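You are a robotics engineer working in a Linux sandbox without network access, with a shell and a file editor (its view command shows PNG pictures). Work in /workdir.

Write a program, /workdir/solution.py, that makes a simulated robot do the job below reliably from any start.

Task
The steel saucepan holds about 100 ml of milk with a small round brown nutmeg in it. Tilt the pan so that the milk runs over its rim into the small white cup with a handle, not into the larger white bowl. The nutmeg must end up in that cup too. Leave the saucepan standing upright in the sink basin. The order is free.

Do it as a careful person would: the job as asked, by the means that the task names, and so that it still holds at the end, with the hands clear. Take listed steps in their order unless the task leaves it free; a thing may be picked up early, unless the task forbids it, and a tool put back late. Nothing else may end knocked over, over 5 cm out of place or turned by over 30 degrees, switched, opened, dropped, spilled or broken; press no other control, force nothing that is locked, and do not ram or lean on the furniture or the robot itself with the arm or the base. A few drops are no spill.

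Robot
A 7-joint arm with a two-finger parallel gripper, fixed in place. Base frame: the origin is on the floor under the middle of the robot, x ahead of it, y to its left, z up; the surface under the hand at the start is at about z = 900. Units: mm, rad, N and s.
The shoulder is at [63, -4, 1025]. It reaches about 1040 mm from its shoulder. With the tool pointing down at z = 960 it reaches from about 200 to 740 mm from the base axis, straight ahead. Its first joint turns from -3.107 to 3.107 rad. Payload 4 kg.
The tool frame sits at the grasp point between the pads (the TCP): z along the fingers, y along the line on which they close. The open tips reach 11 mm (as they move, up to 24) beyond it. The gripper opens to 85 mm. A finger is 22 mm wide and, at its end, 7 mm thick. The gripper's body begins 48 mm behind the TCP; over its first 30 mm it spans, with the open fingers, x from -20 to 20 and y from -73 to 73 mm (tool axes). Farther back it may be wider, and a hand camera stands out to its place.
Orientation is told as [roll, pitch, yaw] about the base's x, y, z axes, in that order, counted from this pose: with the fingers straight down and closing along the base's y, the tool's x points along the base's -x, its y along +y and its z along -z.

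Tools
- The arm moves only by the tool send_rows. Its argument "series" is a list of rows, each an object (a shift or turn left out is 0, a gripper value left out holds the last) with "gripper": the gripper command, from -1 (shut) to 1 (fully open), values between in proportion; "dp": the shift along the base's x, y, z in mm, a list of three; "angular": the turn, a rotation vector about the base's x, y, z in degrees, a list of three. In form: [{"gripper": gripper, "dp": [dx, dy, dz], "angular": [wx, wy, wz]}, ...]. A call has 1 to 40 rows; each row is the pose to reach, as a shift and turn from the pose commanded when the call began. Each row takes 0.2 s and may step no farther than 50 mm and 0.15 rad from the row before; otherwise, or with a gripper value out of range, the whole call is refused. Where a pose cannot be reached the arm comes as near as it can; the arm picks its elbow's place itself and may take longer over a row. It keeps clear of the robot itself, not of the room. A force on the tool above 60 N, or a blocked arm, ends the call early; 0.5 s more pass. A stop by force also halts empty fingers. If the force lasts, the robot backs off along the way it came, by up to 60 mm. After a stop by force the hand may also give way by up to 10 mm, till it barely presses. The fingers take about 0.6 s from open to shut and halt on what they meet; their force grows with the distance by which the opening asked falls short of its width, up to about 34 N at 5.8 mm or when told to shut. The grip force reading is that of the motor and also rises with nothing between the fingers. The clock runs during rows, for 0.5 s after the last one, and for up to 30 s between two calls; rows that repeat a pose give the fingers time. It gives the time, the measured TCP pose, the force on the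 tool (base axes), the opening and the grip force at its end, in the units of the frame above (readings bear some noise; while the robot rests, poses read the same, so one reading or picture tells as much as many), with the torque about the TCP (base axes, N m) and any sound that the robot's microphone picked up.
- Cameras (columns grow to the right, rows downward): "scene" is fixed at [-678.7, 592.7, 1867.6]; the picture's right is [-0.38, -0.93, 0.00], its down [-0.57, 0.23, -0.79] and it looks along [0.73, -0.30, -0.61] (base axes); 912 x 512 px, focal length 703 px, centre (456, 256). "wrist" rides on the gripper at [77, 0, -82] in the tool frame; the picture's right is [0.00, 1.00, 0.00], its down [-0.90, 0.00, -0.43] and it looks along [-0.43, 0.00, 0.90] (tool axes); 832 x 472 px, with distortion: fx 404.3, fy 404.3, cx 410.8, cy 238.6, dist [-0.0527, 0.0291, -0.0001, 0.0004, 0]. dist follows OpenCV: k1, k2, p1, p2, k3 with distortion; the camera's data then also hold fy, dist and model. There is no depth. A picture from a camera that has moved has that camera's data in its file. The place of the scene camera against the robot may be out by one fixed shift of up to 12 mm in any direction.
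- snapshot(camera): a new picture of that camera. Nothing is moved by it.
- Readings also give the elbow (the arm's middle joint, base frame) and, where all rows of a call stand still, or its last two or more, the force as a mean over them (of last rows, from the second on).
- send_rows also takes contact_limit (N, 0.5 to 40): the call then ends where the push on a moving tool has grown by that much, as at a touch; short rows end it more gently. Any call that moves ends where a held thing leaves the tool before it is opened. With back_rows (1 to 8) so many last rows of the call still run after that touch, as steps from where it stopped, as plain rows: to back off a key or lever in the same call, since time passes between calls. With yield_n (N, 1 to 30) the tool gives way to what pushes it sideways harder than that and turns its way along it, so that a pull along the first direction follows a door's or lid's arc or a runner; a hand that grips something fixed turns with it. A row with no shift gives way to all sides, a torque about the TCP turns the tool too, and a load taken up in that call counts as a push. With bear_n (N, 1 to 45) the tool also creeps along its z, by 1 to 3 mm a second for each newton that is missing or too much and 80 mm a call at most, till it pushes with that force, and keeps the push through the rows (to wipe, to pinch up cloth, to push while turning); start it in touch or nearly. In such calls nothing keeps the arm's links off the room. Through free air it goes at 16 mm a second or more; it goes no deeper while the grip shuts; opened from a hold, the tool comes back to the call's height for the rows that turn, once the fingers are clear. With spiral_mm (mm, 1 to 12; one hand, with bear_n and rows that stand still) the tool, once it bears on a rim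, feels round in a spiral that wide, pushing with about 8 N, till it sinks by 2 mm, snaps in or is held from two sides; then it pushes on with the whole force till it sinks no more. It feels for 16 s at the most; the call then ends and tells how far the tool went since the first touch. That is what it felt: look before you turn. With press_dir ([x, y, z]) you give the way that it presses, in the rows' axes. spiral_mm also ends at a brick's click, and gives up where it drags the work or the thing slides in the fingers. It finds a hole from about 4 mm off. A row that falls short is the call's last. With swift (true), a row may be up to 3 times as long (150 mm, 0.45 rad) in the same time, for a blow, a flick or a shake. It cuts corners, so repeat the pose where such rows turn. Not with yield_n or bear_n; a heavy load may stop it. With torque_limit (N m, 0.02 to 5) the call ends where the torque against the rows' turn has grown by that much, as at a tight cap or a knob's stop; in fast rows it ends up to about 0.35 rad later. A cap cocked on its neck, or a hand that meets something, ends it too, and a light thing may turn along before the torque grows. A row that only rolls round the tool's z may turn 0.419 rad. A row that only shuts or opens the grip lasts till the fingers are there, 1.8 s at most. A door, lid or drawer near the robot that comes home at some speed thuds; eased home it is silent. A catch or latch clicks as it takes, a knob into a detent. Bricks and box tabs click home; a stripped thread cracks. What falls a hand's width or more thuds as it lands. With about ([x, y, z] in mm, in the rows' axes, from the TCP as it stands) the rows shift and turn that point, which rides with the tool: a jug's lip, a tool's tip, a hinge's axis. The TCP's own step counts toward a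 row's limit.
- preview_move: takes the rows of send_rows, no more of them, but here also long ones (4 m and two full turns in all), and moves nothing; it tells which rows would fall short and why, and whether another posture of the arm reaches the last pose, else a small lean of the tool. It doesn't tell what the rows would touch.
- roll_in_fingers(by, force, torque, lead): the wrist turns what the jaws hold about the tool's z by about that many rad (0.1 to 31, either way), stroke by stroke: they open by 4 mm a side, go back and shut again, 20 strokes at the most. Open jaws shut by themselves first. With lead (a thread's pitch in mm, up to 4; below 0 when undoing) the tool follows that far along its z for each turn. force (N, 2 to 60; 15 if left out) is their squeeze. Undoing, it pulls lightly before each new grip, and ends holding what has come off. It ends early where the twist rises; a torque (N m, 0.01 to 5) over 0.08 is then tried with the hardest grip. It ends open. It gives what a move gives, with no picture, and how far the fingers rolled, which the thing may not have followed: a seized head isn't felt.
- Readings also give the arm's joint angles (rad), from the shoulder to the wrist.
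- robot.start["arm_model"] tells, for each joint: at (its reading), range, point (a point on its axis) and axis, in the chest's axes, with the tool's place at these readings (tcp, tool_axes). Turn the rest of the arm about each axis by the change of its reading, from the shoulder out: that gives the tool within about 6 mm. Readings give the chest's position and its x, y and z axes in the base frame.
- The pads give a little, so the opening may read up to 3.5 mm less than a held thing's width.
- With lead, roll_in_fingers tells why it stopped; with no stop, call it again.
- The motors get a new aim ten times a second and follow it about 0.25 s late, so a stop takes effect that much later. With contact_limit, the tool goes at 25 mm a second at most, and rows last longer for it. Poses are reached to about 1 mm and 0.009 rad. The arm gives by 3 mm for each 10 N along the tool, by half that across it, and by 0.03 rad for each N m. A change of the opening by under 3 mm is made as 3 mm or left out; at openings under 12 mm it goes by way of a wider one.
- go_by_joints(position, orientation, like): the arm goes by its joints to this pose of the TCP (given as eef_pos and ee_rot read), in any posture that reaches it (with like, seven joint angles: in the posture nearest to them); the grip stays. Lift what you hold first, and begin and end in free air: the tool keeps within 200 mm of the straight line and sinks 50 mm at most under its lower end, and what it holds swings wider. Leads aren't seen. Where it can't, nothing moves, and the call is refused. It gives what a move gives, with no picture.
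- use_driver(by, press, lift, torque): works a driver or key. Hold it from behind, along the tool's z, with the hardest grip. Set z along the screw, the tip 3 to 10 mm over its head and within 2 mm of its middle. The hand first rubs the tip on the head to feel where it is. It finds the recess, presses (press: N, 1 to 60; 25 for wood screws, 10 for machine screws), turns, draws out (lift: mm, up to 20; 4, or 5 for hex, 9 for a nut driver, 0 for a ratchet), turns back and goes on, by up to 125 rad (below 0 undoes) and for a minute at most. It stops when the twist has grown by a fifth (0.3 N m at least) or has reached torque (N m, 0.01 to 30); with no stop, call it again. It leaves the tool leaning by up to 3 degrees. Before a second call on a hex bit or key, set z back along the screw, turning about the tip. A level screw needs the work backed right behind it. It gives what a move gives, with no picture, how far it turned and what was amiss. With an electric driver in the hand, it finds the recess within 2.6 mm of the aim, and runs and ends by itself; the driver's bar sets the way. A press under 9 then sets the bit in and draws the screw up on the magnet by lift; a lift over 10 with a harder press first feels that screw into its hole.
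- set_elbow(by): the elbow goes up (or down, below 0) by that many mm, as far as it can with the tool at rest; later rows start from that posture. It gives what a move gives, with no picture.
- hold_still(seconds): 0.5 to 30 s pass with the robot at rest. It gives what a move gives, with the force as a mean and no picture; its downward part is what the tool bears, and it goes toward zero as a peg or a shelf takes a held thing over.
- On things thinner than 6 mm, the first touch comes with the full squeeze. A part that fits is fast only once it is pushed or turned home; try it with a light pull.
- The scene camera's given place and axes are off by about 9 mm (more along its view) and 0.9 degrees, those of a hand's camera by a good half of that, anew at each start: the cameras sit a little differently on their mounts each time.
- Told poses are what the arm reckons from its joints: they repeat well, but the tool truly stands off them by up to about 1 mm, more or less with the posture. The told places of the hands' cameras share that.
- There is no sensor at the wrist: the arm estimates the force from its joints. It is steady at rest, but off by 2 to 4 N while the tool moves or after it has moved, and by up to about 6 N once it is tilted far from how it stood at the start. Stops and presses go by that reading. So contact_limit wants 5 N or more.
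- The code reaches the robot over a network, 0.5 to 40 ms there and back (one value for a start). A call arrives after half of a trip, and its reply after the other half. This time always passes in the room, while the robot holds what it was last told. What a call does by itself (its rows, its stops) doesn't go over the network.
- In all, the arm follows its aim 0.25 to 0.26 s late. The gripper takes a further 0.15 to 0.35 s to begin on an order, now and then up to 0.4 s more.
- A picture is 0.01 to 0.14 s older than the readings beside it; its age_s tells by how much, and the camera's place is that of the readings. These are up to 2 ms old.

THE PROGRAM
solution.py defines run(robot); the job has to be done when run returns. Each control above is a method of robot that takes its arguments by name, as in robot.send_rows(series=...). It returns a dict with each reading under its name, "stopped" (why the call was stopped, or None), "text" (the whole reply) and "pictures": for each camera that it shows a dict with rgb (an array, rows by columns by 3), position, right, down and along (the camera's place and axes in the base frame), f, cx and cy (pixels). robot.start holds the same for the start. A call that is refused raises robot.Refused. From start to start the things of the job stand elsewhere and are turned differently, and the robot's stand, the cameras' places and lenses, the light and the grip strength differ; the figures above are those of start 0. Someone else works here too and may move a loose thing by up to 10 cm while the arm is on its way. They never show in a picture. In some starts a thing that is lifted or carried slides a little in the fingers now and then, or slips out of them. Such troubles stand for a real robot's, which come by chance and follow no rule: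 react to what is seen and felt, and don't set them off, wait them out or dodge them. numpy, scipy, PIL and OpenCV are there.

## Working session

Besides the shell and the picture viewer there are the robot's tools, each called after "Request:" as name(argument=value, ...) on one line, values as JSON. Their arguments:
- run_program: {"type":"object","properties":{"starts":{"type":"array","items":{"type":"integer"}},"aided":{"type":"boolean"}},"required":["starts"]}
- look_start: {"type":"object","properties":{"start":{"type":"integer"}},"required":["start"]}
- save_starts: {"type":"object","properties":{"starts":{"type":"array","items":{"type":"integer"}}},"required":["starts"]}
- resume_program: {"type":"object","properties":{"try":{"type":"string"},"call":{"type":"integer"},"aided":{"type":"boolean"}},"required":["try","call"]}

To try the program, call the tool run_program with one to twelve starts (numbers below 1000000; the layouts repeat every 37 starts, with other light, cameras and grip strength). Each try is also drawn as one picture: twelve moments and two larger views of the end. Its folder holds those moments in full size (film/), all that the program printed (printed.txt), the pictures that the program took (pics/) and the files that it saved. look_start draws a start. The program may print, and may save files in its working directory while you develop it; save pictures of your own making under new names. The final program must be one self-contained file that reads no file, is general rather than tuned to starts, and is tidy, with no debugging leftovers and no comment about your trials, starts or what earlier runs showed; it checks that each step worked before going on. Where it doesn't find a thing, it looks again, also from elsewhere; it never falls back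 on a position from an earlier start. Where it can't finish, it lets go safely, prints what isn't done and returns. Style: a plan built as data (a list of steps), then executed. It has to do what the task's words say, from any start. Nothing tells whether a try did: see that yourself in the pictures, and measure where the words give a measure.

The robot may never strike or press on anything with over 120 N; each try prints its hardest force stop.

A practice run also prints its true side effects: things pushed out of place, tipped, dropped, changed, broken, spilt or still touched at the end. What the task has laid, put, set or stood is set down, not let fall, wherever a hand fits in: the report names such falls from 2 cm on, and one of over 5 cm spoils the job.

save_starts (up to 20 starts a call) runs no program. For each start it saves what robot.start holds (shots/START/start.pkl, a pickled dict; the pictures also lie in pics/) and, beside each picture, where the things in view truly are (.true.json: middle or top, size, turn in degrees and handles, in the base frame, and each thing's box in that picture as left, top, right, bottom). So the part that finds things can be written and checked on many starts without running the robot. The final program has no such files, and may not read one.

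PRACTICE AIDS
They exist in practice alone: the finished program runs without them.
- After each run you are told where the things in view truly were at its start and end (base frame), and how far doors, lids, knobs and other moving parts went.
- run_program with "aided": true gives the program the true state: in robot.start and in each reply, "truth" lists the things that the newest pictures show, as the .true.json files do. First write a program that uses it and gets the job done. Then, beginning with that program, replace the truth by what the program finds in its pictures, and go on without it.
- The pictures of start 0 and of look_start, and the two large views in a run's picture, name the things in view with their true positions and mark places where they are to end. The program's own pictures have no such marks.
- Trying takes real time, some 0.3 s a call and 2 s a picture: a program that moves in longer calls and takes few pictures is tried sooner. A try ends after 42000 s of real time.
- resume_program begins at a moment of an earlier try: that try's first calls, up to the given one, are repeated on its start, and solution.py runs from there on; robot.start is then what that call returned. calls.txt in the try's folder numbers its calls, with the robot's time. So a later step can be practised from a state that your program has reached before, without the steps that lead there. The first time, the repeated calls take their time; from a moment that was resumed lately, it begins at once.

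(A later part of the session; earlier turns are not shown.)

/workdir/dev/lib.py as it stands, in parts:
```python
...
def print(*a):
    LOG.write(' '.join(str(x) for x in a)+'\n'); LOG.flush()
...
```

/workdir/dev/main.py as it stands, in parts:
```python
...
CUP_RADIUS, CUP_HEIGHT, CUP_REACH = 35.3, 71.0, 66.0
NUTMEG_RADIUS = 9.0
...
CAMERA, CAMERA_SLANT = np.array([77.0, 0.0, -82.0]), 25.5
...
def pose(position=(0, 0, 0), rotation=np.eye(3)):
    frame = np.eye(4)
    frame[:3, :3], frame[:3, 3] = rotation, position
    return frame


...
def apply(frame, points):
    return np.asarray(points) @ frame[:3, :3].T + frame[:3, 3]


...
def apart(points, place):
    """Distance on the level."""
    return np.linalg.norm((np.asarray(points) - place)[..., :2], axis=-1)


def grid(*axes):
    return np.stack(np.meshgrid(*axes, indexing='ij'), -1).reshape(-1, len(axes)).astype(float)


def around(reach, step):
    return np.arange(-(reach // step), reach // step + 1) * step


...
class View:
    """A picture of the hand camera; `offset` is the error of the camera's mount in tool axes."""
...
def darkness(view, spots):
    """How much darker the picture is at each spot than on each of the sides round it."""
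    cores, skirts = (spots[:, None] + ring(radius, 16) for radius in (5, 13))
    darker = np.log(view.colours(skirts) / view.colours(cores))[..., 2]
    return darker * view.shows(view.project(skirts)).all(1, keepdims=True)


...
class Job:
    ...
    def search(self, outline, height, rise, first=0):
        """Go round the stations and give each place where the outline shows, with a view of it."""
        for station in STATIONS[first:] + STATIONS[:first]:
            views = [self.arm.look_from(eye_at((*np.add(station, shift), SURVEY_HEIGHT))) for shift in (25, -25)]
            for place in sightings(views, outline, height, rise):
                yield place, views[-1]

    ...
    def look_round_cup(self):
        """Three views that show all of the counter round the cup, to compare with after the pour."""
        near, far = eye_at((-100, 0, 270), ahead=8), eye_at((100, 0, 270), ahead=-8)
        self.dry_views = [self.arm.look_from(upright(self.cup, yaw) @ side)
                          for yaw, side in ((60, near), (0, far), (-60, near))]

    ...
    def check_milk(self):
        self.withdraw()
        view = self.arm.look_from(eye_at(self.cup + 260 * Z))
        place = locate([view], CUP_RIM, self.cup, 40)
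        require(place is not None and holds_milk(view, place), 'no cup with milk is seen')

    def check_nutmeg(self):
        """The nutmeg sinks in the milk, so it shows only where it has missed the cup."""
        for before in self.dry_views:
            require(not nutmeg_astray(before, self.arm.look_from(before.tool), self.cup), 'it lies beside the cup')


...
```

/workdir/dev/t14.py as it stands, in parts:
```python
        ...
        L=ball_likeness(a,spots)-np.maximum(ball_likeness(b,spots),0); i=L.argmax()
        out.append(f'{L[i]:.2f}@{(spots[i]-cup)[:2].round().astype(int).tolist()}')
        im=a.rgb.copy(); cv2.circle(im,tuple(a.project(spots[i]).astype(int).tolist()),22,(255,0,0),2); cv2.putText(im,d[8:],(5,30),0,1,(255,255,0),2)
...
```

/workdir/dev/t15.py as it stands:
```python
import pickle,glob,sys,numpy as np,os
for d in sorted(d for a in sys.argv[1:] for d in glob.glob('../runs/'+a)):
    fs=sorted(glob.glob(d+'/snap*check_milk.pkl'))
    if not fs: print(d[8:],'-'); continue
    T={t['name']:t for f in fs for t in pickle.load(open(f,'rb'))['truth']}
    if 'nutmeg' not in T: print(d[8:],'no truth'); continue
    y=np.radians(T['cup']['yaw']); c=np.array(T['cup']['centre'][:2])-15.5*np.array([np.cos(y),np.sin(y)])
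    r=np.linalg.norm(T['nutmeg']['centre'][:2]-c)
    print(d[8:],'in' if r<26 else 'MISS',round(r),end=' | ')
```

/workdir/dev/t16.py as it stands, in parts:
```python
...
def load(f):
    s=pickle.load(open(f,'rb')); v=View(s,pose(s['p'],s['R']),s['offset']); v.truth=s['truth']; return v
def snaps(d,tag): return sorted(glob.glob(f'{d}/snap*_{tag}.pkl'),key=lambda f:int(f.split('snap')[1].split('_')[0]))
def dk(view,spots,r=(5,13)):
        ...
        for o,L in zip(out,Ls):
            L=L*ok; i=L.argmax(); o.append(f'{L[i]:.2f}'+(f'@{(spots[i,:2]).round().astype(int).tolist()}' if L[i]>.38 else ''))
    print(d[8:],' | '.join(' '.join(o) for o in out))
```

Request:
run_program(starts=[212,213,214,215,216,217,218,219,220,221], aided=true)

```text
start 212: the program ran to its end; ended at 267 s after 170 calls; force stops 0; side effects: none; picture: runs/035_start212/film.png
truly, at the start (base frame, mm): saucepan middle [300.0, 130.0, 940.0], turned 180.0 degrees; cup middle [342.0, -125.0, 935.0], turned 175.0 degrees; sink bowl inside top [440.0, 490.0, 732.0], turned -90.0 degrees; nutmeg middle [371.0, 130.0, 913.0], turned -90.0 degrees; soap dispenser pump middle [540.0, -10.0, 1058.0], slid to -0.0 (shut 0.0, open 13.0); soap dispenser middle [540.0, -20.0, 968.0], turned -90.0 degrees; lid middle [600.0, 90.0, 984.0], turned -90.0 degrees; bowl middle [500.0, -271.0, 949.0], turned -90.0 degrees; honey jar middle [600.0, 90.0, 944.0], turned -90.0 degrees; glass middle [485.0, -370.0, 964.0], turned -90.0 degrees
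truly, at the end (base frame, mm): saucepan middle [418.0, 486.0, 772.0], turned -110.0 degrees; cup middle [342.0, -125.0, 935.0], turned 175.0 degrees; sink bowl inside top [440.0, 490.0, 732.0], turned -90.0 degrees; soap dispenser pump middle [540.0, -10.0, 1058.0], slid to -0.0 (shut 0.0, open 13.0); soap dispenser middle [540.0, -20.0, 968.0], turned -90.0 degrees; lid middle [600.0, 90.0, 984.0], turned -90.0 degrees; bowl middle [500.0, -271.0, 949.0], turned -90.0 degrees; cutlery drawer middle [373.0, -84.0, 767.0], slid to 0.0 (shut 0.0, open 343.0); honey jar middle [600.0, 90.0, 944.0], turned -90.0 degrees; sponge middle [600.0, 200.0, 916.0]
truly, parts that move: soap dispenser pump slides from 0 (shut) to 13 (open) mm: -0 at the start, -0 to -0 on the way, -0 at the end; tap spout turns from 0 (shut) to 60 (open) degrees: 0 at the start, 0 to 0 on the way, 0 at the end; cutlery drawer slides from 0 (shut) to 343 (open) mm: 0 at the start, 0 to 0 on the way, 0 at the end; tap lever turns from 0 (shut) to 40 (open) degrees: 0 at the start, 0 to 0 on the way, 0 at the end; hob power key slides from 0 (shut) to 2 (open) mm: -0 at the start, -0 to -0 on the way, -0 at the end; hob minus key slides from 0 (shut) to 2 (open) mm: -0 at the start, -0 to -0 on the way, -0 at the end; hob plus key slides from 0 (shut) to 2 (open) mm: -0 at the start, -0 to -0 on the way, -0 at the end; hob one zone key slides from 0 (shut) to 2 (open) mm: -0 at the start, -0 to -0 on the way, -0 at the end
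Could not stand the pan in the sink: the pan has slid far in the fingers.
Could not grip the pan: the pan is not where it was seen.
Done: the milk and the nutmeg are poured, and the pan stands in the sink.

start 213: the program ran to its end; ended at 193 s after 115 calls; force stops 0; side effects: none; picture: runs/035_start213/film.png
truly, at the start (base frame, mm): saucepan middle [350.0, 180.0, 940.0], turned -180.0 degrees; cup middle [401.0, -58.0, 935.0], turned -23.0 degrees; sink bowl inside top [490.0, 540.0, 732.0], turned -90.0 degrees; nutmeg middle [421.0, 180.0, 913.0], turned -90.0 degrees; pink cloth middle [252.0, 579.0, 908.0], its own corners [[222.0, 760.0, 903.0], [225.0, 402.0, 903.0], [225.0, 401.0, 909.0], [224.0, 754.0, 909.0]], 60% lying open
truly, at the end (base frame, mm): saucepan middle [476.0, 535.0, 772.0], turned -111.0 degrees; cup middle [401.0, -58.0, 935.0], turned -23.0 degrees; sink bowl inside top [490.0, 540.0, 732.0], turned -90.0 degrees; bowl middle [550.0, -221.0, 949.0], turned -90.0 degrees; glass middle [535.0, -320.0, 964.0], turned -90.0 degrees; soap dispenser pump middle [590.0, 40.0, 1058.0], slid to -0.0 (shut 0.0, open 13.0); soap dispenser middle [590.0, 30.0, 968.0], turned -90.0 degrees; glass middle [535.0, -405.0, 964.0], turned -90.0 degrees; draining tray middle [610.0, -305.0, 917.0], turned -90.0 degrees; glass middle [665.0, -320.0, 964.0], turned -90.0 degrees
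truly, parts that move: soap dispenser pump slides from 0 (shut) to 13 (open) mm: -0 at the start, -0 to -0 on the way, -0 at the end; tap spout turns from 0 (shut) to 60 (open) degrees: 0 at the start, 0 to 0 on the way, 0 at the end; tap lever turns from 0 (shut) to 40 (open) degrees: 0 at the start, 0 to 0 on the way, 0 at the end; hob power key slides from 0 (shut) to 2 (open) mm: -0 at the start, -0 to -0 on the way, -0 at the end; hob minus key slides from 0 (shut) to 2 (open) mm: -0 at the start, -0 to -0 on the way, -0 at the end
Could not make sure of the nutmeg: it lies beside the cup.
Not done: make sure of the nutmeg

start 214: the program ran to its end; ended at 200 s after 117 calls; force stops 0; side effects: none; picture: runs/035_start214/film.png
truly, at the start (base frame, mm): saucepan middle [300.0, 130.0, 940.0], turned 180.0 degrees; cup middle [442.0, -47.0, 935.0], turned 153.0 degrees; sink bowl inside top [440.0, 490.0, 732.0], turned -90.0 degrees; nutmeg middle [371.0, 130.0, 913.0], turned -90.0 degrees; tap spout middle [597.0, 490.0, 1174.0], turned to 0.0 degrees (shut 0.0, open 60.0); soap dispenser pump middle [540.0, -10.0, 1058.0], slid to -0.0 (shut 0.0, open 13.0); lid middle [600.0, 90.0, 984.0], turned -90.0 degrees; sponge middle [600.0, 200.0, 916.0]; honey jar middle [600.0, 90.0, 944.0], turned -90.0 degrees; tap lever middle [675.0, 431.0, 974.0], turned to 0.0 degrees (shut 0.0, open 40.0); soap dispenser middle [540.0, -20.0, 968.0], turned -90.0 degrees; pink cloth middle [202.0, 529.0, 908.0], its own corners [[172.0, 710.0, 903.0], [175.0, 352.0, 903.0], [175.0, 351.0, 909.0], [174.0, 704.0, 909.0]], 60% lying open
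truly, at the end (base frame, mm): saucepan middle [420.0, 483.0, 772.0], turned -111.0 degrees; cup middle [442.0, -47.0, 935.0], turned 153.0 degrees; soap dispenser pump middle [540.0, -10.0, 1058.0], slid to -0.0 (shut 0.0, open 13.0); soap dispenser middle [540.0, -20.0, 968.0], turned -90.0 degrees; lid middle [600.0, 90.0, 984.0], turned -90.0 degrees; honey jar middle [600.0, 90.0, 944.0], turned -90.0 degrees; sponge middle [600.0, 200.0, 916.0]
truly, parts that move: tap spout turns from 0 (shut) to 60 (open) degrees: 0 at the start, 0 to 0 on the way, 0 at the end; soap dispenser pump slides from 0 (shut) to 13 (open) mm: -0 at the start, -0 to -0 on the way, -0 at the end; tap lever turns from 0 (shut) to 40 (open) degrees: 0 at the start, 0 to 0 on the way, 0 at the end
Done: the milk and the nutmeg are poured, and the pan stands in the sink.

start 215: the program ran to its end; ended at 190 s after 116 calls; force stops 0; side effects: none; picture: runs/035_start215/film.png
truly, at the start (base frame, mm): saucepan middle [350.0, 230.0, 940.0], turned 180.0 degrees; cup middle [447.0, 65.0, 935.0], turned 94.0 degrees; sink bowl inside top [490.0, 590.0, 732.0], turned -90.0 degrees; nutmeg middle [422.0, 230.0, 913.0], turned -90.0 degrees; soap dispenser pump middle [590.0, 90.0, 1058.0], slid to -0.0 (shut 0.0, open 13.0); soap dispenser middle [590.0, 80.0, 968.0], turned -90.0 degrees; bowl middle [550.0, -171.0, 949.0], turned -90.0 degrees; lid middle [650.0, 190.0, 984.0], turned -90.0 degrees; glass middle [535.0, -270.0, 964.0], turned -90.0 degrees; honey jar middle [650.0, 190.0, 944.0], turned -90.0 degrees
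truly, at the end (base frame, mm): saucepan middle [470.0, 583.0, 772.0], turned -110.0 degrees; cup middle [447.0, 65.0, 935.0], turned 94.0 degrees; soap dispenser pump middle [590.0, 90.0, 1058.0], slid to -0.0 (shut 0.0, open 13.0); soap dispenser middle [590.0, 80.0, 968.0], turned -90.0 degrees; lid middle [650.0, 190.0, 984.0], turned -90.0 degrees; honey jar middle [650.0, 190.0, 944.0], turned -90.0 degrees; sponge middle [650.0, 300.0, 916.0]; bowl middle [550.0, -171.0, 949.0], turned -90.0 degrees
truly, parts that move: soap dispenser pump slides from 0 (shut) to 13 (open) mm: -0 at the start, -0 to -0 on the way, -0 at the end; tap spout turns from 0 (shut) to 60 (open) degrees: 0 at the start, 0 to 0 on the way, 0 at the end; tap lever turns from 0 (shut) to 40 (open) degrees: 0 at the start, 0 to 0 on the way, 0 at the end; hob power key slides from 0 (shut) to 2 (open) mm: -0 at the start, -0 to -0 on the way, -0 at the end; hob minus key slides from 0 (shut) to 2 (open) mm: -0 at the start, -0 to -0 on the way, -0 at the end; hob plus key slides from 0 (shut) to 2 (open) mm: -0 at the start, -0 to -0 on the way, -0 at the end; paper roll turns from 0 (shut) to 360 (open) degrees: 0 at the start, 0 to 0 on the way, 0 at the end
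Done: the milk and the nutmeg are poured, and the pan stands in the sink.

start 216: the program ran to its end; ended at 205 s after 117 calls; force stops 0; side effects: none; picture: runs/035_start216/film.png
truly, at the start (base frame, mm): saucepan middle [300.0, 230.0, 940.0], turned 180.0 degrees; cup middle [300.0, 9.0, 935.0], turned -56.0 degrees; sink bowl inside top [440.0, 590.0, 732.0], turned -90.0 degrees; nutmeg middle [372.0, 230.0, 913.0], turned -90.0 degrees; soap dispenser pump middle [540.0, 90.0, 1058.0], slid to -0.0 (shut 0.0, open 13.0); soap dispenser middle [540.0, 80.0, 968.0], turned -90.0 degrees; lid middle [600.0, 190.0, 984.0], turned -90.0 degrees; honey jar middle [600.0, 190.0, 944.0], turned -90.0 degrees; bowl middle [500.0, -171.0, 949.0], turned -90.0 degrees; sponge middle [600.0, 300.0, 916.0]; cutlery drawer middle [373.0, 16.0, 767.0], slid to 0.0 (shut 0.0, open 343.0); glass middle [485.0, -270.0, 964.0], turned -90.0 degrees
truly, at the end (base frame, mm): saucepan middle [423.0, 586.0, 772.0], turned -109.0 degrees; cup middle [300.0, 9.0, 935.0], turned -56.0 degrees; sink bowl inside top [440.0, 590.0, 732.0], turned -90.0 degrees; soap dispenser pump middle [540.0, 90.0, 1058.0], slid to -0.0 (shut 0.0, open 13.0); soap dispenser middle [540.0, 80.0, 968.0], turned -90.0 degrees; lid middle [600.0, 190.0, 984.0], turned -90.0 degrees; cutlery drawer middle [373.0, 16.0, 767.0], slid to 0.0 (shut 0.0, open 343.0); honey jar middle [600.0, 190.0, 944.0], turned -90.0 degrees; bowl middle [500.0, -171.0, 949.0], turned -90.0 degrees
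truly, parts that move: soap dispenser pump slides from 0 (shut) to 13 (open) mm: -0 at the start, -0 to -0 on the way, -0 at the end; cutlery drawer slides from 0 (shut) to 343 (open) mm: 0 at the start, 0 to 0 on the way, 0 at the end; tap spout turns from 0 (shut) to 60 (open) degrees: 0 at the start, 0 to 0 on the way, 0 at the end; tap lever turns from 0 (shut) to 40 (open) degrees: 0 at the start, 0 to 0 on the way, 0 at the end; hob power key slides from 0 (shut) to 2 (open) mm: -0 at the start, -0 to -0 on the way, -0 at the end; hob minus key slides from 0 (shut) to 2 (open) mm: -0 at the start, -0 to -0 on the way, -0 at the end; second drawer slides from 0 (shut) to 343 (open) mm: 0 at the start, 0 to 0 on the way, 0 at the end; paper roll turns from 0 (shut) to 360 (open) degrees: 0 at the start, 0 to 0 on the way, 0 at the end
Done: the milk and the nutmeg are poured, and the pan stands in the sink.

start 217: the program ran to its end; ended at 196 s after 117 calls; force stops 0; side effects: none; picture: runs/035_start217/film.png
truly, at the start (base frame, mm): saucepan middle [400.0, 230.0, 940.0], turned 180.0 degrees; cup middle [412.0, -41.0, 935.0], turned -143.0 degrees; sink bowl inside top [540.0, 590.0, 732.0], turned -90.0 degrees; nutmeg middle [472.0, 230.0, 913.0], turned -90.0 degrees; soap dispenser pump middle [640.0, 90.0, 1058.0], slid to -0.0 (shut 0.0, open 13.0); bowl middle [600.0, -171.0, 949.0], turned -90.0 degrees; soap dispenser middle [640.0, 80.0, 968.0], turned -90.0 degrees; glass middle [585.0, -270.0, 964.0], turned -90.0 degrees
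truly, at the end (base frame, mm): saucepan middle [521.0, 589.0, 772.0], turned -109.0 degrees; cup middle [412.0, -41.0, 935.0], turned -143.0 degrees; sink bowl inside top [540.0, 590.0, 732.0], turned -90.0 degrees; soap dispenser pump middle [640.0, 90.0, 1058.0], slid to -0.0 (shut 0.0, open 13.0); soap dispenser middle [640.0, 80.0, 968.0], turned -90.0 degrees; cutlery drawer middle [473.0, 16.0, 767.0], slid to 0.0 (shut 0.0, open 343.0); bowl middle [600.0, -171.0, 949.0], turned -90.0 degrees; lid middle [700.0, 190.0, 984.0], turned -90.0 degrees; honey jar middle [700.0, 190.0, 944.0], turned -90.0 degrees; glass middle [585.0, -270.0, 964.0], turned -90.0 degrees
truly, parts that move: soap dispenser pump slides from 0 (shut) to 13 (open) mm: -0 at the start, -0 to -0 on the way, -0 at the end; cutlery drawer slides from 0 (shut) to 343 (open) mm: 0 at the start, 0 to 0 on the way, 0 at the end; tap spout turns from 0 (shut) to 60 (open) degrees: 0 at the start, 0 to 0 on the way, 0 at the end; tap lever turns from 0 (shut) to 40 (open) degrees: 0 at the start, 0 to 0 on the way, 0 at the end; hob power key slides from 0 (shut) to 2 (open) mm: -0 at the start, -0 to -0 on the way, -0 at the end; hob minus key slides from 0 (shut) to 2 (open) mm: -0 at the start, -0 to -0 on the way, -0 at the end; second drawer slides from 0 (shut) to 343 (open) mm: 0 at the start, 0 to 0 on the way, 0 at the end; paper roll turns from 0 (shut) to 360 (open) degrees: 0 at the start, 0 to 0 on the way, 0 at the end
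Done: the milk and the nutmeg are poured, and the pan stands in the sink.

start 218: the program ran to its end; ended at 213 s after 124 calls; force stops 0; side effects: none; picture: runs/035_start218/film.png
truly, at the start (base frame, mm): saucepan middle [300.0, 180.0, 940.0], turned 180.0 degrees; cup middle [325.0, -42.0, 935.0], turned 81.0 degrees; sink bowl inside top [440.0, 540.0, 732.0], turned -90.0 degrees; nutmeg middle [372.0, 180.0, 913.0], turned -90.0 degrees; soap dispenser pump middle [540.0, 40.0, 1058.0], slid to -0.0 (shut 0.0, open 13.0); lid middle [600.0, 140.0, 984.0], turned -90.0 degrees; soap dispenser middle [540.0, 30.0, 968.0], turned -90.0 degrees; honey jar middle [600.0, 140.0, 944.0], turned -90.0 degrees; sponge middle [600.0, 250.0, 916.0]
truly, at the end (base frame, mm): saucepan middle [418.0, 533.0, 772.0], turned -110.0 degrees; cup middle [325.0, -42.0, 935.0], turned 81.0 degrees; sink bowl inside top [440.0, 540.0, 732.0], turned -90.0 degrees; soap dispenser pump middle [540.0, 40.0, 1058.0], slid to -0.0 (shut 0.0, open 13.0); soap dispenser middle [540.0, 30.0, 968.0], turned -90.0 degrees; lid middle [600.0, 140.0, 984.0], turned -90.0 degrees; honey jar middle [600.0, 140.0, 944.0], turned -90.0 degrees; bowl middle [500.0, -221.0, 949.0], turned -90.0 degrees; sponge middle [600.0, 250.0, 916.0]
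truly, parts that move: soap dispenser pump slides from 0 (shut) to 13 (open) mm: -0 at the start, -0 to -0 on the way, -0 at the end; tap spout turns from 0 (shut) to 60 (open) degrees: 0 at the start, 0 to 0 on the way, 0 at the end; tap lever turns from 0 (shut) to 40 (open) degrees: 0 at the start, 0 to 0 on the way, 0 at the end; hob power key slides from 0 (shut) to 2 (open) mm: -0 at the start, -0 to -0 on the way, -0 at the end; hob minus key slides from 0 (shut) to 2 (open) mm: -0 at the start, -0 to -0 on the way, -0 at the end; hob plus key slides from 0 (shut) to 2 (open) mm: -0 at the start, -0 to -0 on the way, -0 at the end; hob one zone key slides from 0 (shut) to 2 (open) mm: -0 at the start, -0 to -0 on the way, -0 at the end
Done: the milk and the nutmeg are poured, and the pan stands in the sink.

start 219: the program ran to its end; ended at 200 s after 118 calls; force stops 0; side effects: none; picture: runs/035_start219/film.png
truly, at the start (base frame, mm): saucepan middle [300.0, 230.0, 940.0], turned 180.0 degrees; cup middle [422.0, -5.0, 935.0], turned 8.0 degrees; sink bowl inside top [440.0, 590.0, 732.0], turned -90.0 degrees; nutmeg middle [372.0, 230.0, 913.0], turned -90.0 degrees; soap dispenser pump middle [540.0, 90.0, 1058.0], slid to -0.0 (shut 0.0, open 13.0); bowl middle [500.0, -171.0, 949.0], turned -90.0 degrees; soap dispenser middle [540.0, 80.0, 968.0], turned -90.0 degrees; glass middle [485.0, -270.0, 964.0], turned -90.0 degrees; glass middle [615.0, -270.0, 964.0], turned -90.0 degrees; draining tray middle [560.0, -255.0, 917.0], turned -90.0 degrees; lid middle [600.0, 190.0, 984.0], turned -90.0 degrees; glass middle [485.0, -355.0, 964.0], turned -90.0 degrees; honey jar middle [600.0, 190.0, 944.0], turned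 -90.0 degrees; glass middle [615.0, -355.0, 964.0], turned -90.0 degrees; cutlery drawer middle [373.0, 16.0, 767.0], slid to 0.0 (shut 0.0, open 343.0)
truly, at the end (base frame, mm): saucepan middle [420.0, 582.0, 772.0], turned -111.0 degrees; cup middle [422.0, -5.0, 935.0], turned 8.0 degrees; soap dispenser pump middle [540.0, 90.0, 1058.0], slid to -0.0 (shut 0.0, open 13.0); soap dispenser middle [540.0, 80.0, 968.0], turned -90.0 degrees; lid middle [600.0, 190.0, 984.0], turned -90.0 degrees; honey jar middle [600.0, 190.0, 944.0], turned -90.0 degrees; bowl middle [500.0, -171.0, 949.0], turned -90.0 degrees; cutlery drawer middle [373.0, 16.0, 767.0], slid to 0.0 (shut 0.0, open 343.0); sponge middle [600.0, 300.0, 916.0]; glass middle [485.0, -270.0, 964.0], turned -90.0 degrees
truly, parts that move: soap dispenser pump slides from 0 (shut) to 13 (open) mm: -0 at the start, -0 to -0 on the way, -0 at the end; cutlery drawer slides from 0 (shut) to 343 (open) mm: 0 at the start, 0 to 0 on the way, 0 at the end; tap spout turns from 0 (shut) to 60 (open) degrees: 0 at the start, 0 to 0 on the way, 0 at the end; tap lever turns from 0 (shut) to 40 (open) degrees: 0 at the start, 0 to 0 on the way, 0 at the end; hob minus key slides from 0 (shut) to 2 (open) mm: -0 at the start, -0 to -0 on the way, -0 at the end; hob plus key slides from 0 (shut) to 2 (open) mm: -0 at the start, -0 to -0 on the way, -0 at the end; hob power key slides from 0 (shut) to 2 (open) mm: -0 at the start, -0 to -0 on the way, -0 at the end; second drawer slides from 0 (shut) to 343 (open) mm: 0 at the start, 0 to 0 on the way, 0 at the end
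Done: the milk and the nutmeg are poured, and the pan stands in the sink.

start 220: the program ran to its end; ended at 184 s after 115 calls; force stops 0; side effects: none; picture: runs/035_start220/film.png
truly, at the start (base frame, mm): saucepan middle [350.0, 230.0, 940.0], turned 180.0 degrees; cup middle [436.0, 66.0, 935.0], turned 0.0 degrees; sink bowl inside top [490.0, 590.0, 732.0], turned -90.0 degrees; nutmeg middle [422.0, 230.0, 913.0], turned -90.0 degrees; soap dispenser pump middle [590.0, 90.0, 1058.0], slid to -0.0 (shut 0.0, open 13.0); lid middle [650.0, 190.0, 984.0], turned -90.0 degrees; soap dispenser middle [590.0, 80.0, 968.0], turned -90.0 degrees; pink cloth middle [252.0, 629.0, 908.0], its own corners [[222.0, 810.0, 903.0], [225.0, 452.0, 903.0], [225.0, 451.0, 909.0], [225.0, 804.0, 909.0]], 60% lying open
truly, at the end (base frame, mm): saucepan middle [476.0, 585.0, 772.0], turned -109.0 degrees; cup middle [436.0, 66.0, 935.0], turned 0.0 degrees; sink bowl inside top [490.0, 590.0, 732.0], turned -90.0 degrees; soap dispenser pump middle [590.0, 90.0, 1058.0], slid to -0.0 (shut 0.0, open 13.0); soap dispenser middle [590.0, 80.0, 968.0], turned -90.0 degrees; lid middle [650.0, 190.0, 984.0], turned -90.0 degrees; honey jar middle [650.0, 190.0, 944.0], turned -90.0 degrees; sponge middle [650.0, 300.0, 916.0]
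truly, parts that move: soap dispenser pump slides from 0 (shut) to 13 (open) mm: -0 at the start, -0 to -0 on the way, -0 at the end; tap spout turns from 0 (shut) to 60 (open) degrees: 0 at the start, 0 to 0 on the way, 0 at the end; tap lever turns from 0 (shut) to 40 (open) degrees: 0 at the start, 0 to 0 on the way, 0 at the end; hob power key slides from 0 (shut) to 2 (open) mm: -0 at the start, -0 to -0 on the way, -0 at the end; hob minus key slides from 0 (shut) to 2 (open) mm: -0 at the start, -0 to -0 on the way, -0 at the end
Done: the milk and the nutmeg are poured, and the pan stands in the sink.

start 221: the program ran to its end; ended at 206 s after 117 calls; force stops 0; side effects: none; picture: runs/035_start221/film.png
truly, at the start (base frame, mm): saucepan middle [300.0, 230.0, 940.0], turned 180.0 degrees; cup middle [288.0, 50.0, 935.0], turned -155.0 degrees; sink bowl inside top [440.0, 590.0, 732.0], turned -90.0 degrees; nutmeg middle [372.0, 230.0, 913.0], turned -90.0 degrees; pink cloth middle [202.0, 629.0, 908.0], its own corners [[172.0, 810.0, 903.0], [175.0, 452.0, 903.0], [175.0, 451.0, 909.0], [175.0, 804.0, 909.0]], 60% lying open
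truly, at the end (base frame, mm): saucepan middle [420.0, 584.0, 772.0], turned -111.0 degrees; cup middle [288.0, 50.0, 935.0], turned -155.0 degrees; sink bowl inside top [440.0, 590.0, 732.0], turned -90.0 degrees; soap dispenser pump middle [540.0, 90.0, 1058.0], slid to -0.0 (shut 0.0, open 13.0); soap dispenser middle [540.0, 80.0, 968.0], turned -90.0 degrees; lid middle [600.0, 190.0, 984.0], turned -90.0 degrees; honey jar middle [600.0, 190.0, 944.0], turned -90.0 degrees; sponge middle [600.0, 300.0, 916.0]
truly, parts that move: soap dispenser pump slides from 0 (shut) to 13 (open) mm: -0 at the start, -0 to -0 on the way, -0 at the end; tap spout turns from 0 (shut) to 60 (open) degrees: 0 at the start, 0 to 0 on the way, 0 at the end; tap lever turns from 0 (shut) to 40 (open) degrees: 0 at the start, 0 to 0 on the way, 0 at the end; hob power key slides from 0 (shut) to 2 (open) mm: -0 at the start, -0 to -0 on the way, -0 at the end; hob minus key slides from 0 (shut) to 2 (open) mm: -0 at the start, -0 to -0 on the way, -0 at the end; paper roll turns from 0 (shut) to 360 (open) degrees: 0 at the start, 0 to 0 on the way, 0 at the end
Done: the milk and the nutmeg are poured, and the pan stands in the sink.
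```

```bash
cd /workdir/dev && cp main.py ../solution.py; python3 t15.py '035*'; echo; python3 t16.py '035*'; ls ../runs/035_start213 | grep -E "check_|look_round"; python3 - <<'EOF'
import pickle,glob,cv2,numpy as np
d='../runs/035_start213'
A=sorted(glob.glob(d+'/snap*check_nutmeg.pkl')); B=sorted(glob.glob(d+'/snap*look_round_cup.pkl'))
ims=[]
for a,b in zip(A,B):
    sa,sb=(pickle.load(open(f,'rb')) for f in (a,b))
    print([ (t['name'],t['centre']) for t in sa['truth'] if t['name'] in('nutmeg','cup')])
    ims.append(np.hstack([sb['rgb'],sa['rgb']]))
cv2.imwrite('m.png',np.vstack(ims)[:,:,::-1])
EOF
```

```text
035_start212 in 6 | 035_start213 in 6 | 035_start214 in 11 | 035_start215 in 10 | 035_start216 in 16 | 035_start217 in 9 | 035_start218 in 2 | 035_start219 in 9 | 035_start220 in 4 | 035_start221 in 17 | 
035_start212 0.39@[532, -50] 0.25 0.42@[522, -8] | 0.16 0.11 0.23 | 0.08 0.05 0.14
035_start213 0.44@[205, -94] | 0.21 | 0.13
035_start214 0.24 0.42@[437, 117] 0.31 | 0.11 0.13 0.08 | 0.06 0.04 0.02
035_start215 0.44@[587, 59] 0.35 0.36 | 0.21 0.24 0.29 | 0.09 0.06 0.12
035_start216 0.25 0.33 0.35 | 0.18 0.06 0.31 | 0.06 0.02 0.20
035_start217 0.23 0.34 0.25 | 0.11 0.33 0.10 | 0.07 0.23 0.09
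035_start218 0.24 0.28 0.22 | 0.13 0.09 0.19 | 0.09 0.05 0.12
035_start219 0.33 0.31 0.32 | 0.10 0.09 0.10 | 0.05 0.04 0.02
035_start220 0.22 0.29 0.41@[311, 210] | 0.15 0.15 0.31 | 0.11 0.06 0.07
035_start221 0.37 0.27 0.39@[257, 211] | 0.13 0.12 0.38 | 0.07 0.06 0.30
snap11_look_round_cup.pkl
snap12_look_round_cup.pkl
snap13_look_round_cup.pkl
snap30_check_cup.pkl
snap44_check_pan.pkl
snap45_check_milk.pkl
snap46_check_nutmeg.pkl
[('cup', [401.0, -58.0, 935.0]), ('nutmeg', [386.0, -58.0, 910.0])]
```

View /workdir/dev/m.png

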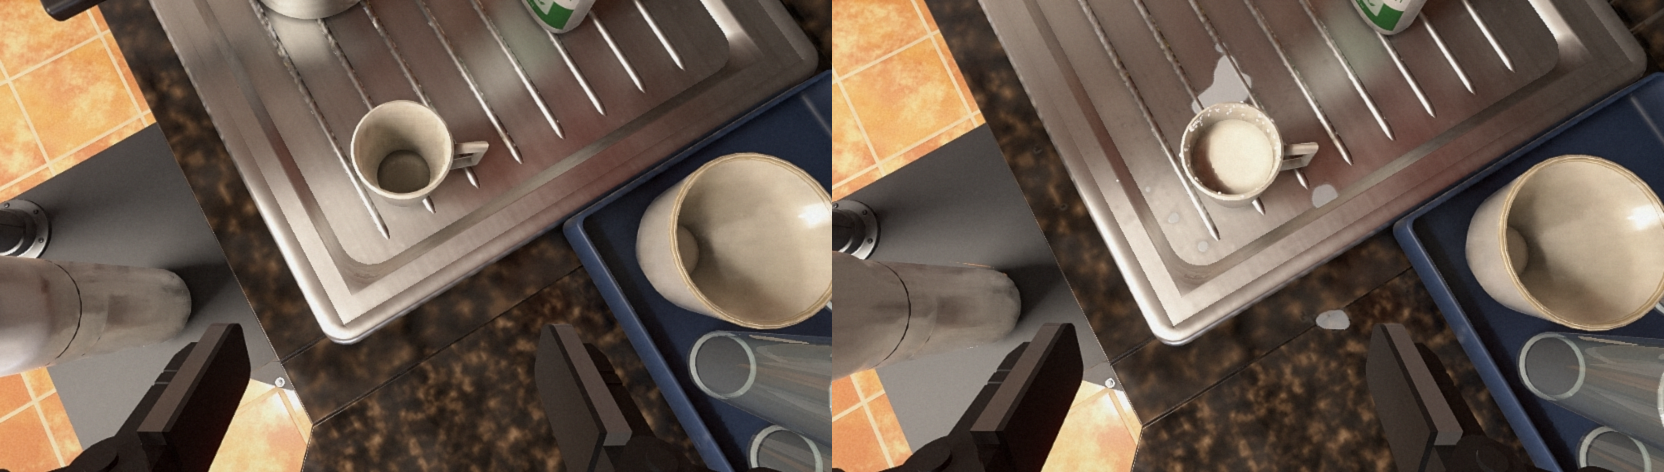

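```bash
cd /workdir/dev && cat t16.py; cat > t20.py <<'EOF'
import pickle,glob,sys,numpy as np
exec(open('main.py').read())
def load(f):
    s=pickle.load(open(f,'rb')); v=View(s,pose(s['p'],s['R']),s['offset']); v.truth=s['truth']; return v
def snaps(d,tag): return sorted(glob.glob(f'{d}/snap*_{tag}.pkl'),key=lambda f:int(f.split('snap')[1].split('_')[0]))
for d in sorted(d for a in sys.argv[1:] for d in glob.glob('../runs/'+a)):
    A=[load(f) for f in snaps(d,'check_nutmeg')]
    if not A: continue
    B=[load(f) for f in snaps(d,'look_round_cup')[-3:]]
    m=load(snaps(d,'check_milk')[-1]); cup=apply(m.tool,CAMERA)-260*Z
    out=[]
    for after,before in zip(A,B):
        spots = cup + grid(around(200, 2.5), around(200, 2.5), [NUTMEG_RADIUS - CUP_HEIGHT])
        at_rim = spots + (after.place - spots) * (cup[2] - spots[0, 2]) / (after.place[2] - spots[0, 2])
        spots = spots[(apart(spots, cup) > CUP_RADIUS - 5) & (apart(at_rim, cup) > CUP_RADIUS + 2)]
        L = np.quantile(darkness(after, spots) - np.maximum(darkness(before, spots), 0), 0.25, axis=1); i=L.argmax()
        out.append(f'{L[i]:.2f}@{(spots[i]-cup)[:2].round().astype(int).tolist()}' if L[i]>.3 else f'{L[i]:.2f}')
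    print(d[8:],*out,[ (np.subtract(t['centre'],cup)[:2]).round().tolist() for t in m.truth if t['name']=='nutmeg'])
EOF
python3 t20.py '035*' '023*' '024*' '018*' '017*'
```

```text
import pickle,glob,sys,numpy as np,os,time
exec(open('main.py').read())
def load(f):
    s=pickle.load(open(f,'rb')); v=View(s,pose(s['p'],s['R']),s['offset']); v.truth=s['truth']; return v
def snaps(d,tag): return sorted(glob.glob(f'{d}/snap*_{tag}.pkl'),key=lambda f:int(f.split('snap')[1].split('_')[0]))
def dk(view,spots,r=(5,13)):
    cores, skirts = (spots[:, None] + ring(radius, 16) for radius in r)
    return np.log(view.colours(skirts) / view.colours(cores)), view.shows(view.project(skirts)).all(1)
for d in sorted(d for a in sys.argv[1:] for d in glob.glob('../runs/'+a)):
    A=[load(f) for f in snaps(d,'check_nutmeg')]
    if not A: continue
    B=[load(f) for f in snaps(d,'look_round_cup')[-3:]]
    m=load(snaps(d,'check_milk')[-1]); cup=apply(m.tool,CAMERA)-260*Z
    S = cup + grid(around(200, 2.5), around(200, 2.5), [NUTMEG_RADIUS - CUP_HEIGHT])
    out=[[],[],[]]
    for a,b in zip(A,B):
        at_rim = S + (a.place - S) * (cup[2] - S[0, 2]) / (a.place[2] - S[0, 2])
        spots = S[(apart(S, cup) > CUP_RADIUS - 5) & (apart(at_rim, cup) > CUP_RADIUS + 2)]
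        (da,ok),(db,_)=dk(a,spots),dk(b,spots)
        q=lambda x,p=.25:np.quantile(x,p,axis=1)
        Ls=[q(da[...,2])-np.maximum(q(db[...,2]),0), q(np.minimum(da,da-db)[...,2]), q(np.minimum(da,da-db)[...,2],.12)]
        for o,L in zip(out,Ls):
            L=L*ok; i=L.argmax(); o.append(f'{L[i]:.2f}'+(f'@{(spots[i,:2]).round().astype(int).tolist()}' if L[i]>.38 else ''))
    print(d[8:],' | '.join(' '.join(o) for o in out))
018_start11 0.11 0.11 0.29 [[-11.0, -5.0]]
018_start14 0.15 0.27 0.37@[-22, 145] [[-1.0, -3.0]]
018_start17 0.15 0.25 0.24 [[-6.0, -12.0]]
018_start30 0.12 0.09 0.15 [[-8.0, -4.0]]
018_start33 0.12 0.08 0.28 [[6.0, -3.0]]
018_start7 0.10 0.12 0.23 [[-6.0, -10.0]]
018_start9 0.18 0.16 0.15 [[-2.0, -5.0]]
023_start10 0.29 [[28.0, -104.0]]
023_start12 0.63@[-75, -45] [[-79.0, -43.0]]
023_start18 0.49@[-12, -85] [[-18.0, -88.0]]
024_start126 0.10 0.10 0.07 []
024_start131 0.12 0.18 0.15 []
024_start132 0.18 0.09 0.36@[-172, 158] []
024_start133 0.11 0.17 0.31@[-118, 165] []
024_start134 0.14 0.15 0.17 []
024_start135 0.10 0.10 0.12 []
024_start136 0.13 0.08 0.29 []
024_start139 0.10 0.35@[-122, 55] 0.15 []
024_start142 0.19 0.11 0.18 []
024_start143 0.15 0.07 0.16 []
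035_start212 0.16 0.11 0.23 [[-2.0, -4.0]]
035_start213 0.59@[195, 62] [[-2.0, -7.0]]
035_start214 0.11 0.13 0.08 [[3.0, -10.0]]
035_start215 0.21 0.24 0.29 [[-5.0, -11.0]]
035_start216 0.18 0.06 0.31@[-32, 188] [[8.0, -14.0]]
035_start217 0.11 0.33@[-130, 12] 0.25 [[-7.0, -5.0]]
035_start218 0.13 0.09 0.19 [[-0.0, -4.0]]
035_start219 0.10 0.09 0.22 [[7.0, -2.0]]
035_start220 0.15 0.15 0.31@[-110, 158] [[3.0, -1.0]]
035_start221 0.13 0.12 0.38@[-42, 155] [[-7.0, -12.0]]
```

```bash
cd /workdir/dev && python3 - <<'EOF'
import re,glob,ast,numpy as np
for d in sorted(glob.glob('../runs/035*'))+sorted(glob.glob('../runs/024*')):
    L=open(d+'/log.txt').read().split('\n')
    i=max(k for k,l in enumerate(L) if l.startswith('STEP aim_pan'))
    st0=[l for l in L[:i] if l.startswith('  st')][-1]; st1=[l for l in L[i:] if l.startswith('  st')][0]
    q=lambda l: np.round(ast.literal_eval(re.search(r' q (\[[^\]]*\])',l).group(1)),1)[:5].tolist()
    rows=int(re.search(r'rows(\d+)',st1).group(1)); dt=float(st1.split()[1])-float(st0.split()[1])
    pour=[l for l in L[:i] if l.startswith('POUR')][-1].split(']')[0][5:]
    sl=[l for l in L[i:] if l.startswith('SLIDE')][0].split('[')[1].split(']')[0]
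    print(d[8:],pour,'extra',round(dt-rows*.2,1),q(st0),q(st1),sl)
EOF
python3 - <<'EOF'
import cv2,glob,numpy as np,pickle
ims=[]
for d in sorted(glob.glob('/workdir/runs/035*')):
    s=pickle.load(open(sorted(glob.glob(d+'/snap*check_milk.pkl'))[-1],'rb'))
    im=s['rgb'][30:400,170:650,::-1].copy(); cv2.putText(im,d[-3:],(5,25),0,.8,(0,255,255),2); ims.append(cv2.resize(im,None,fx=.66,fy=.66,interpolation=cv2.INTER_AREA))
cv2.imwrite('/workdir/dev/m.png',np.vstack([np.hstack(ims[i:i+5]) for i in range(0,len(ims),5)]))
EOF
```

```text
035_start212 [-111.0, 0.0 extra 1.0 [-0.8, 0.0, -0.4, 1.6, -0.4] [-1.3, 0.4, -0.3, 1.7, -0.7] 4.0, 0.6, 0.4, 10.4, 0.2, 1.2
035_start213 [-115.0, -45.0 extra 1.0 [-0.4, -0.3, 0.1, 2.2, -0.8] [-0.7, 0.3, 0.7, 2.4, -1.0] 0.2, 0.4, -0.8, -1.7, 0.2, 0.3
035_start214 [-85.0, -30.0 extra 1.0 [-0.4, 0.1, 0.1, 1.8, -0.6] [-0.9, 0.6, -0.1, 1.7, -0.9] 0.8, 0.5, 0.3, 0.7, -0.2, -0.2
035_start215 [-90.0, -45.0 extra 1.0 [-0.3, -0.1, -0.1, 2.0, -0.8] [-0.7, 0.4, 0.1, 2.1, -1.1] -0.2, -0.4, -2.8, -1.3, -0.2, -1.1
035_start216 [-91.0, 15.0 extra 1.1 [-0.2, -0.0, 0.0, 1.9, -0.6] [-0.6, 0.4, 0.2, 1.9, -0.8] -1.1, -0.2, -0.0, 0.4, 0.4, 0.5
035_start217 [-110.0, -45.0 extra 1.1 [-0.3, -0.2, 0.1, 2.1, -0.8] [-0.7, 0.3, 0.4, 2.3, -1.1] 0.0, 0.6, 0.6, 0.9, 0.1, 0.6
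035_start218 [-95.0, 15.0 extra 1.0 [-0.5, 0.1, -0.1, 1.7, -0.6] [-1.0, 0.5, -0.1, 1.7, -0.7] 1.4, -0.4, -0.6, 1.1, 0.6, -1.0
035_start219 [-95.0, -15.0 extra 1.1 [-0.4, -0.0, -0.1, 1.8, -0.6] [-0.8, 0.4, -0.0, 1.9, -0.9] 0.2, 0.1, 0.2, -1.1, 0.1, 0.6
035_start220 [-91.0, -60.0 extra 1.0 [0.1, -0.2, 0.3, 2.2, -0.9] [-0.5, 0.4, 0.5, 2.3, -1.0] 0.5, -0.1, -1.8, -0.7, 0.5, -0.2
035_start221 [-105.0, -15.0 extra 1.0 [0.3, -0.4, 0.2, 2.1, -0.5] [0.8, -0.5, 1.6, 2.4, -0.8] 0.0, 0.9, 1.1, -0.3, 0.0, 0.7
024_start126 [-86.0, -60.0 extra 1.0 [-0.4, -0.0, 0.1, 2.1, -0.8] [-0.7, 0.4, 0.2, 2.1, -1.0] 1.4, -0.1, 2.5, 6.1, 0.7, 0.6
024_start131 [-126.0, -45.0 extra 1.1 [-0.3, -0.4, 0.3, 2.2, -0.6] [-0.6, 0.3, 1.0, 2.4, -0.9] 1.2, 0.2, 1.5, 0.7, 0.0, 1.2
024_start132 [-95.0, -45.0 extra 1.1 [-0.0, -0.1, 0.1, 2.0, -0.7] [-0.4, 0.2, 0.4, 2.2, -1.2] 3.5, -0.1, -2.6, 6.7, -1.0, -0.8
024_start133 [-106.0, -45.0 extra 1.0 [-0.3, -0.2, -0.0, 2.1, -0.8] [-0.6, 0.2, 0.4, 2.3, -1.1] 0.4, 0.7, 1.6, 0.6, 0.3, 0.9
024_start134 [-100.0, -15.0 extra 1.0 [-0.4, 0.0, -0.0, 1.7, -0.5] [-0.8, 0.3, 0.1, 1.7, -0.9] 2.4, -0.4, -1.4, 8.6, 0.7, 0.6
024_start135 [-111.0, -45.0 extra 1.0 [-0.2, -0.2, 0.1, 2.1, -0.7] [-0.5, 0.2, 0.7, 2.4, -1.1] 0.3, -0.0, -2.3, -1.2, 0.3, 0.0
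024_start136 [-85.0, -45.0 extra 1.1 [-0.5, 0.0, -0.3, 1.9, -0.8] [-0.8, 0.4, -0.3, 2.0, -1.1] 3.0, 0.9, -1.3, -0.6, -0.3, -0.2
024_start139 [-111.0, -45.0 extra 1.2 [-0.3, -0.3, 0.1, 2.2, -0.7] [-0.5, 0.2, 0.8, 2.3, -1.0] 1.8, -0.5, -3.0, 3.6, -0.3, -1.5
024_start142 [-90.0, 15.0 extra 1.1 [-0.1, -0.1, 0.1, 1.9, -0.6] [-0.5, 0.3, 0.3, 2.0, -0.8] -0.5, -0.1, -3.1, -0.8, -0.1, -0.6
024_start143 [-110.0, -45.0 extra 1.1 [-0.2, -0.2, 0.1, 2.1, -0.7] [-0.5, 0.2, 0.6, 2.3, -1.1] 0.5, 0.1, -0.3, 0.3, 0.1, -1.5
```

View /workdir/dev/m.png

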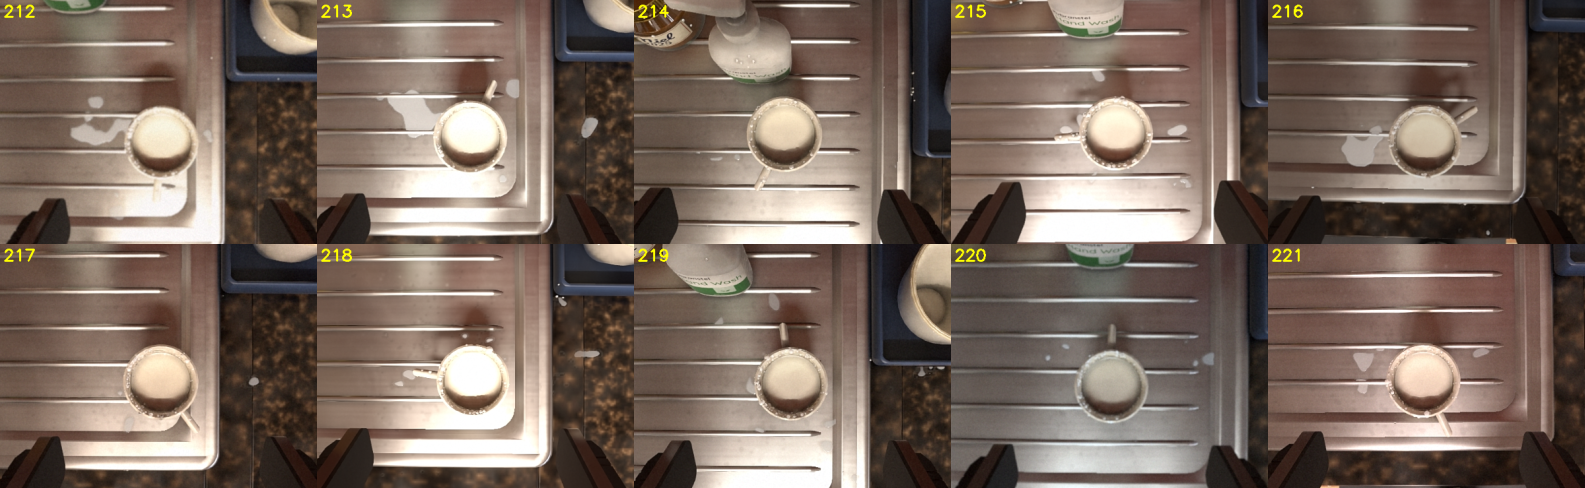

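```bash
cd /workdir/runs && for s in 212 213 216; do ls 035_start$s/film | tr '\n' ' '; grep -E "STEP (aim|pour)" 035_start$s/log.txt | cut -d' ' -f2,3 | tr '\n' ' '; echo; done; python3 -c "
import cv2; print(cv2.imread('035_start213/film/'+sorted(__import__('os').listdir('035_start213/film'))[8]).shape)"; sed -n 76,100p 035_start213/calls.txt | tr '\n' ';'
```

```text
00_0s.png 01_23s.png 02_42s.png 03_62s.png 04_77s.png 05_98s.png 06_114s.png 07_139s.png 08_166s.png 09_198s.png 10_234s.png 11_267s.png aim_pan 124.6 pour_milk 134.1 pour_nutmeg 156.7 
00_0s.png 01_14s.png 02_33s.png 03_45s.png 04_59s.png 05_77s.png 06_92s.png 07_113s.png 08_128s.png 09_142s.png 10_175s.png 11_193s.png aim_pan 120.7 pour_milk 130.2 pour_nutmeg 155.8 
00_0s.png 01_16s.png 02_36s.png 03_48s.png 04_73s.png 05_84s.png 06_100s.png 07_113s.png 08_136s.png 09_154s.png 10_186s.png 11_205s.png aim_pan 121.4 pour_milk 131.0 pour_nutmeg 153.5 
(400, 640, 3)
76 117.4 s send_rows;77 117.4 s snapshot;78 120.7 s send_rows;79 120.7 s snapshot;80 127.7 s send_rows;81 130.2 s hold_still;82 130.2 s snapshot;83 132.7 s send_rows;84 132.7 s snapshot;85 135.0 s send_rows;86 135.0 s snapshot;87 137.4 s send_rows;88 137.5 s snapshot;89 139.8 s send_rows;90 139.8 s snapshot;91 142.2 s send_rows;92 142.2 s snapshot;93 144.6 s send_rows;94 144.6 s snapshot;95 153.1 s send_rows;96 155.8 s set_elbow;97 155.9 s snapshot;98 156.4 s snapshot;99 164.1 s send_rows;100 164.1 s snapshot;
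```

```bash
cd /workdir/runs && python3 - <<'EOF'
import cv2,numpy as np
fs=['035_start213/film/08_128s.png','035_start213/film/09_142s.png','035_start213/film/10_175s.png','035_start212/film/07_139s.png','035_start212/film/08_166s.png','035_start216/film/08_136s.png']
ims=[]
for f in fs:
    im=cv2.resize(cv2.imread(f)[170:380,220:480],None,fx=2.2,fy=2.2,interpolation=cv2.INTER_CUBIC); cv2.putText(im,f[9:12]+f[-9:-4],(5,25),0,.8,(0,255,255),2); ims.append(im)
cv2.imwrite('../dev/m.png',np.vstack([np.hstack(ims[:3]),np.hstack(ims[3:])]))
EOF
```

```text
(no output)
```

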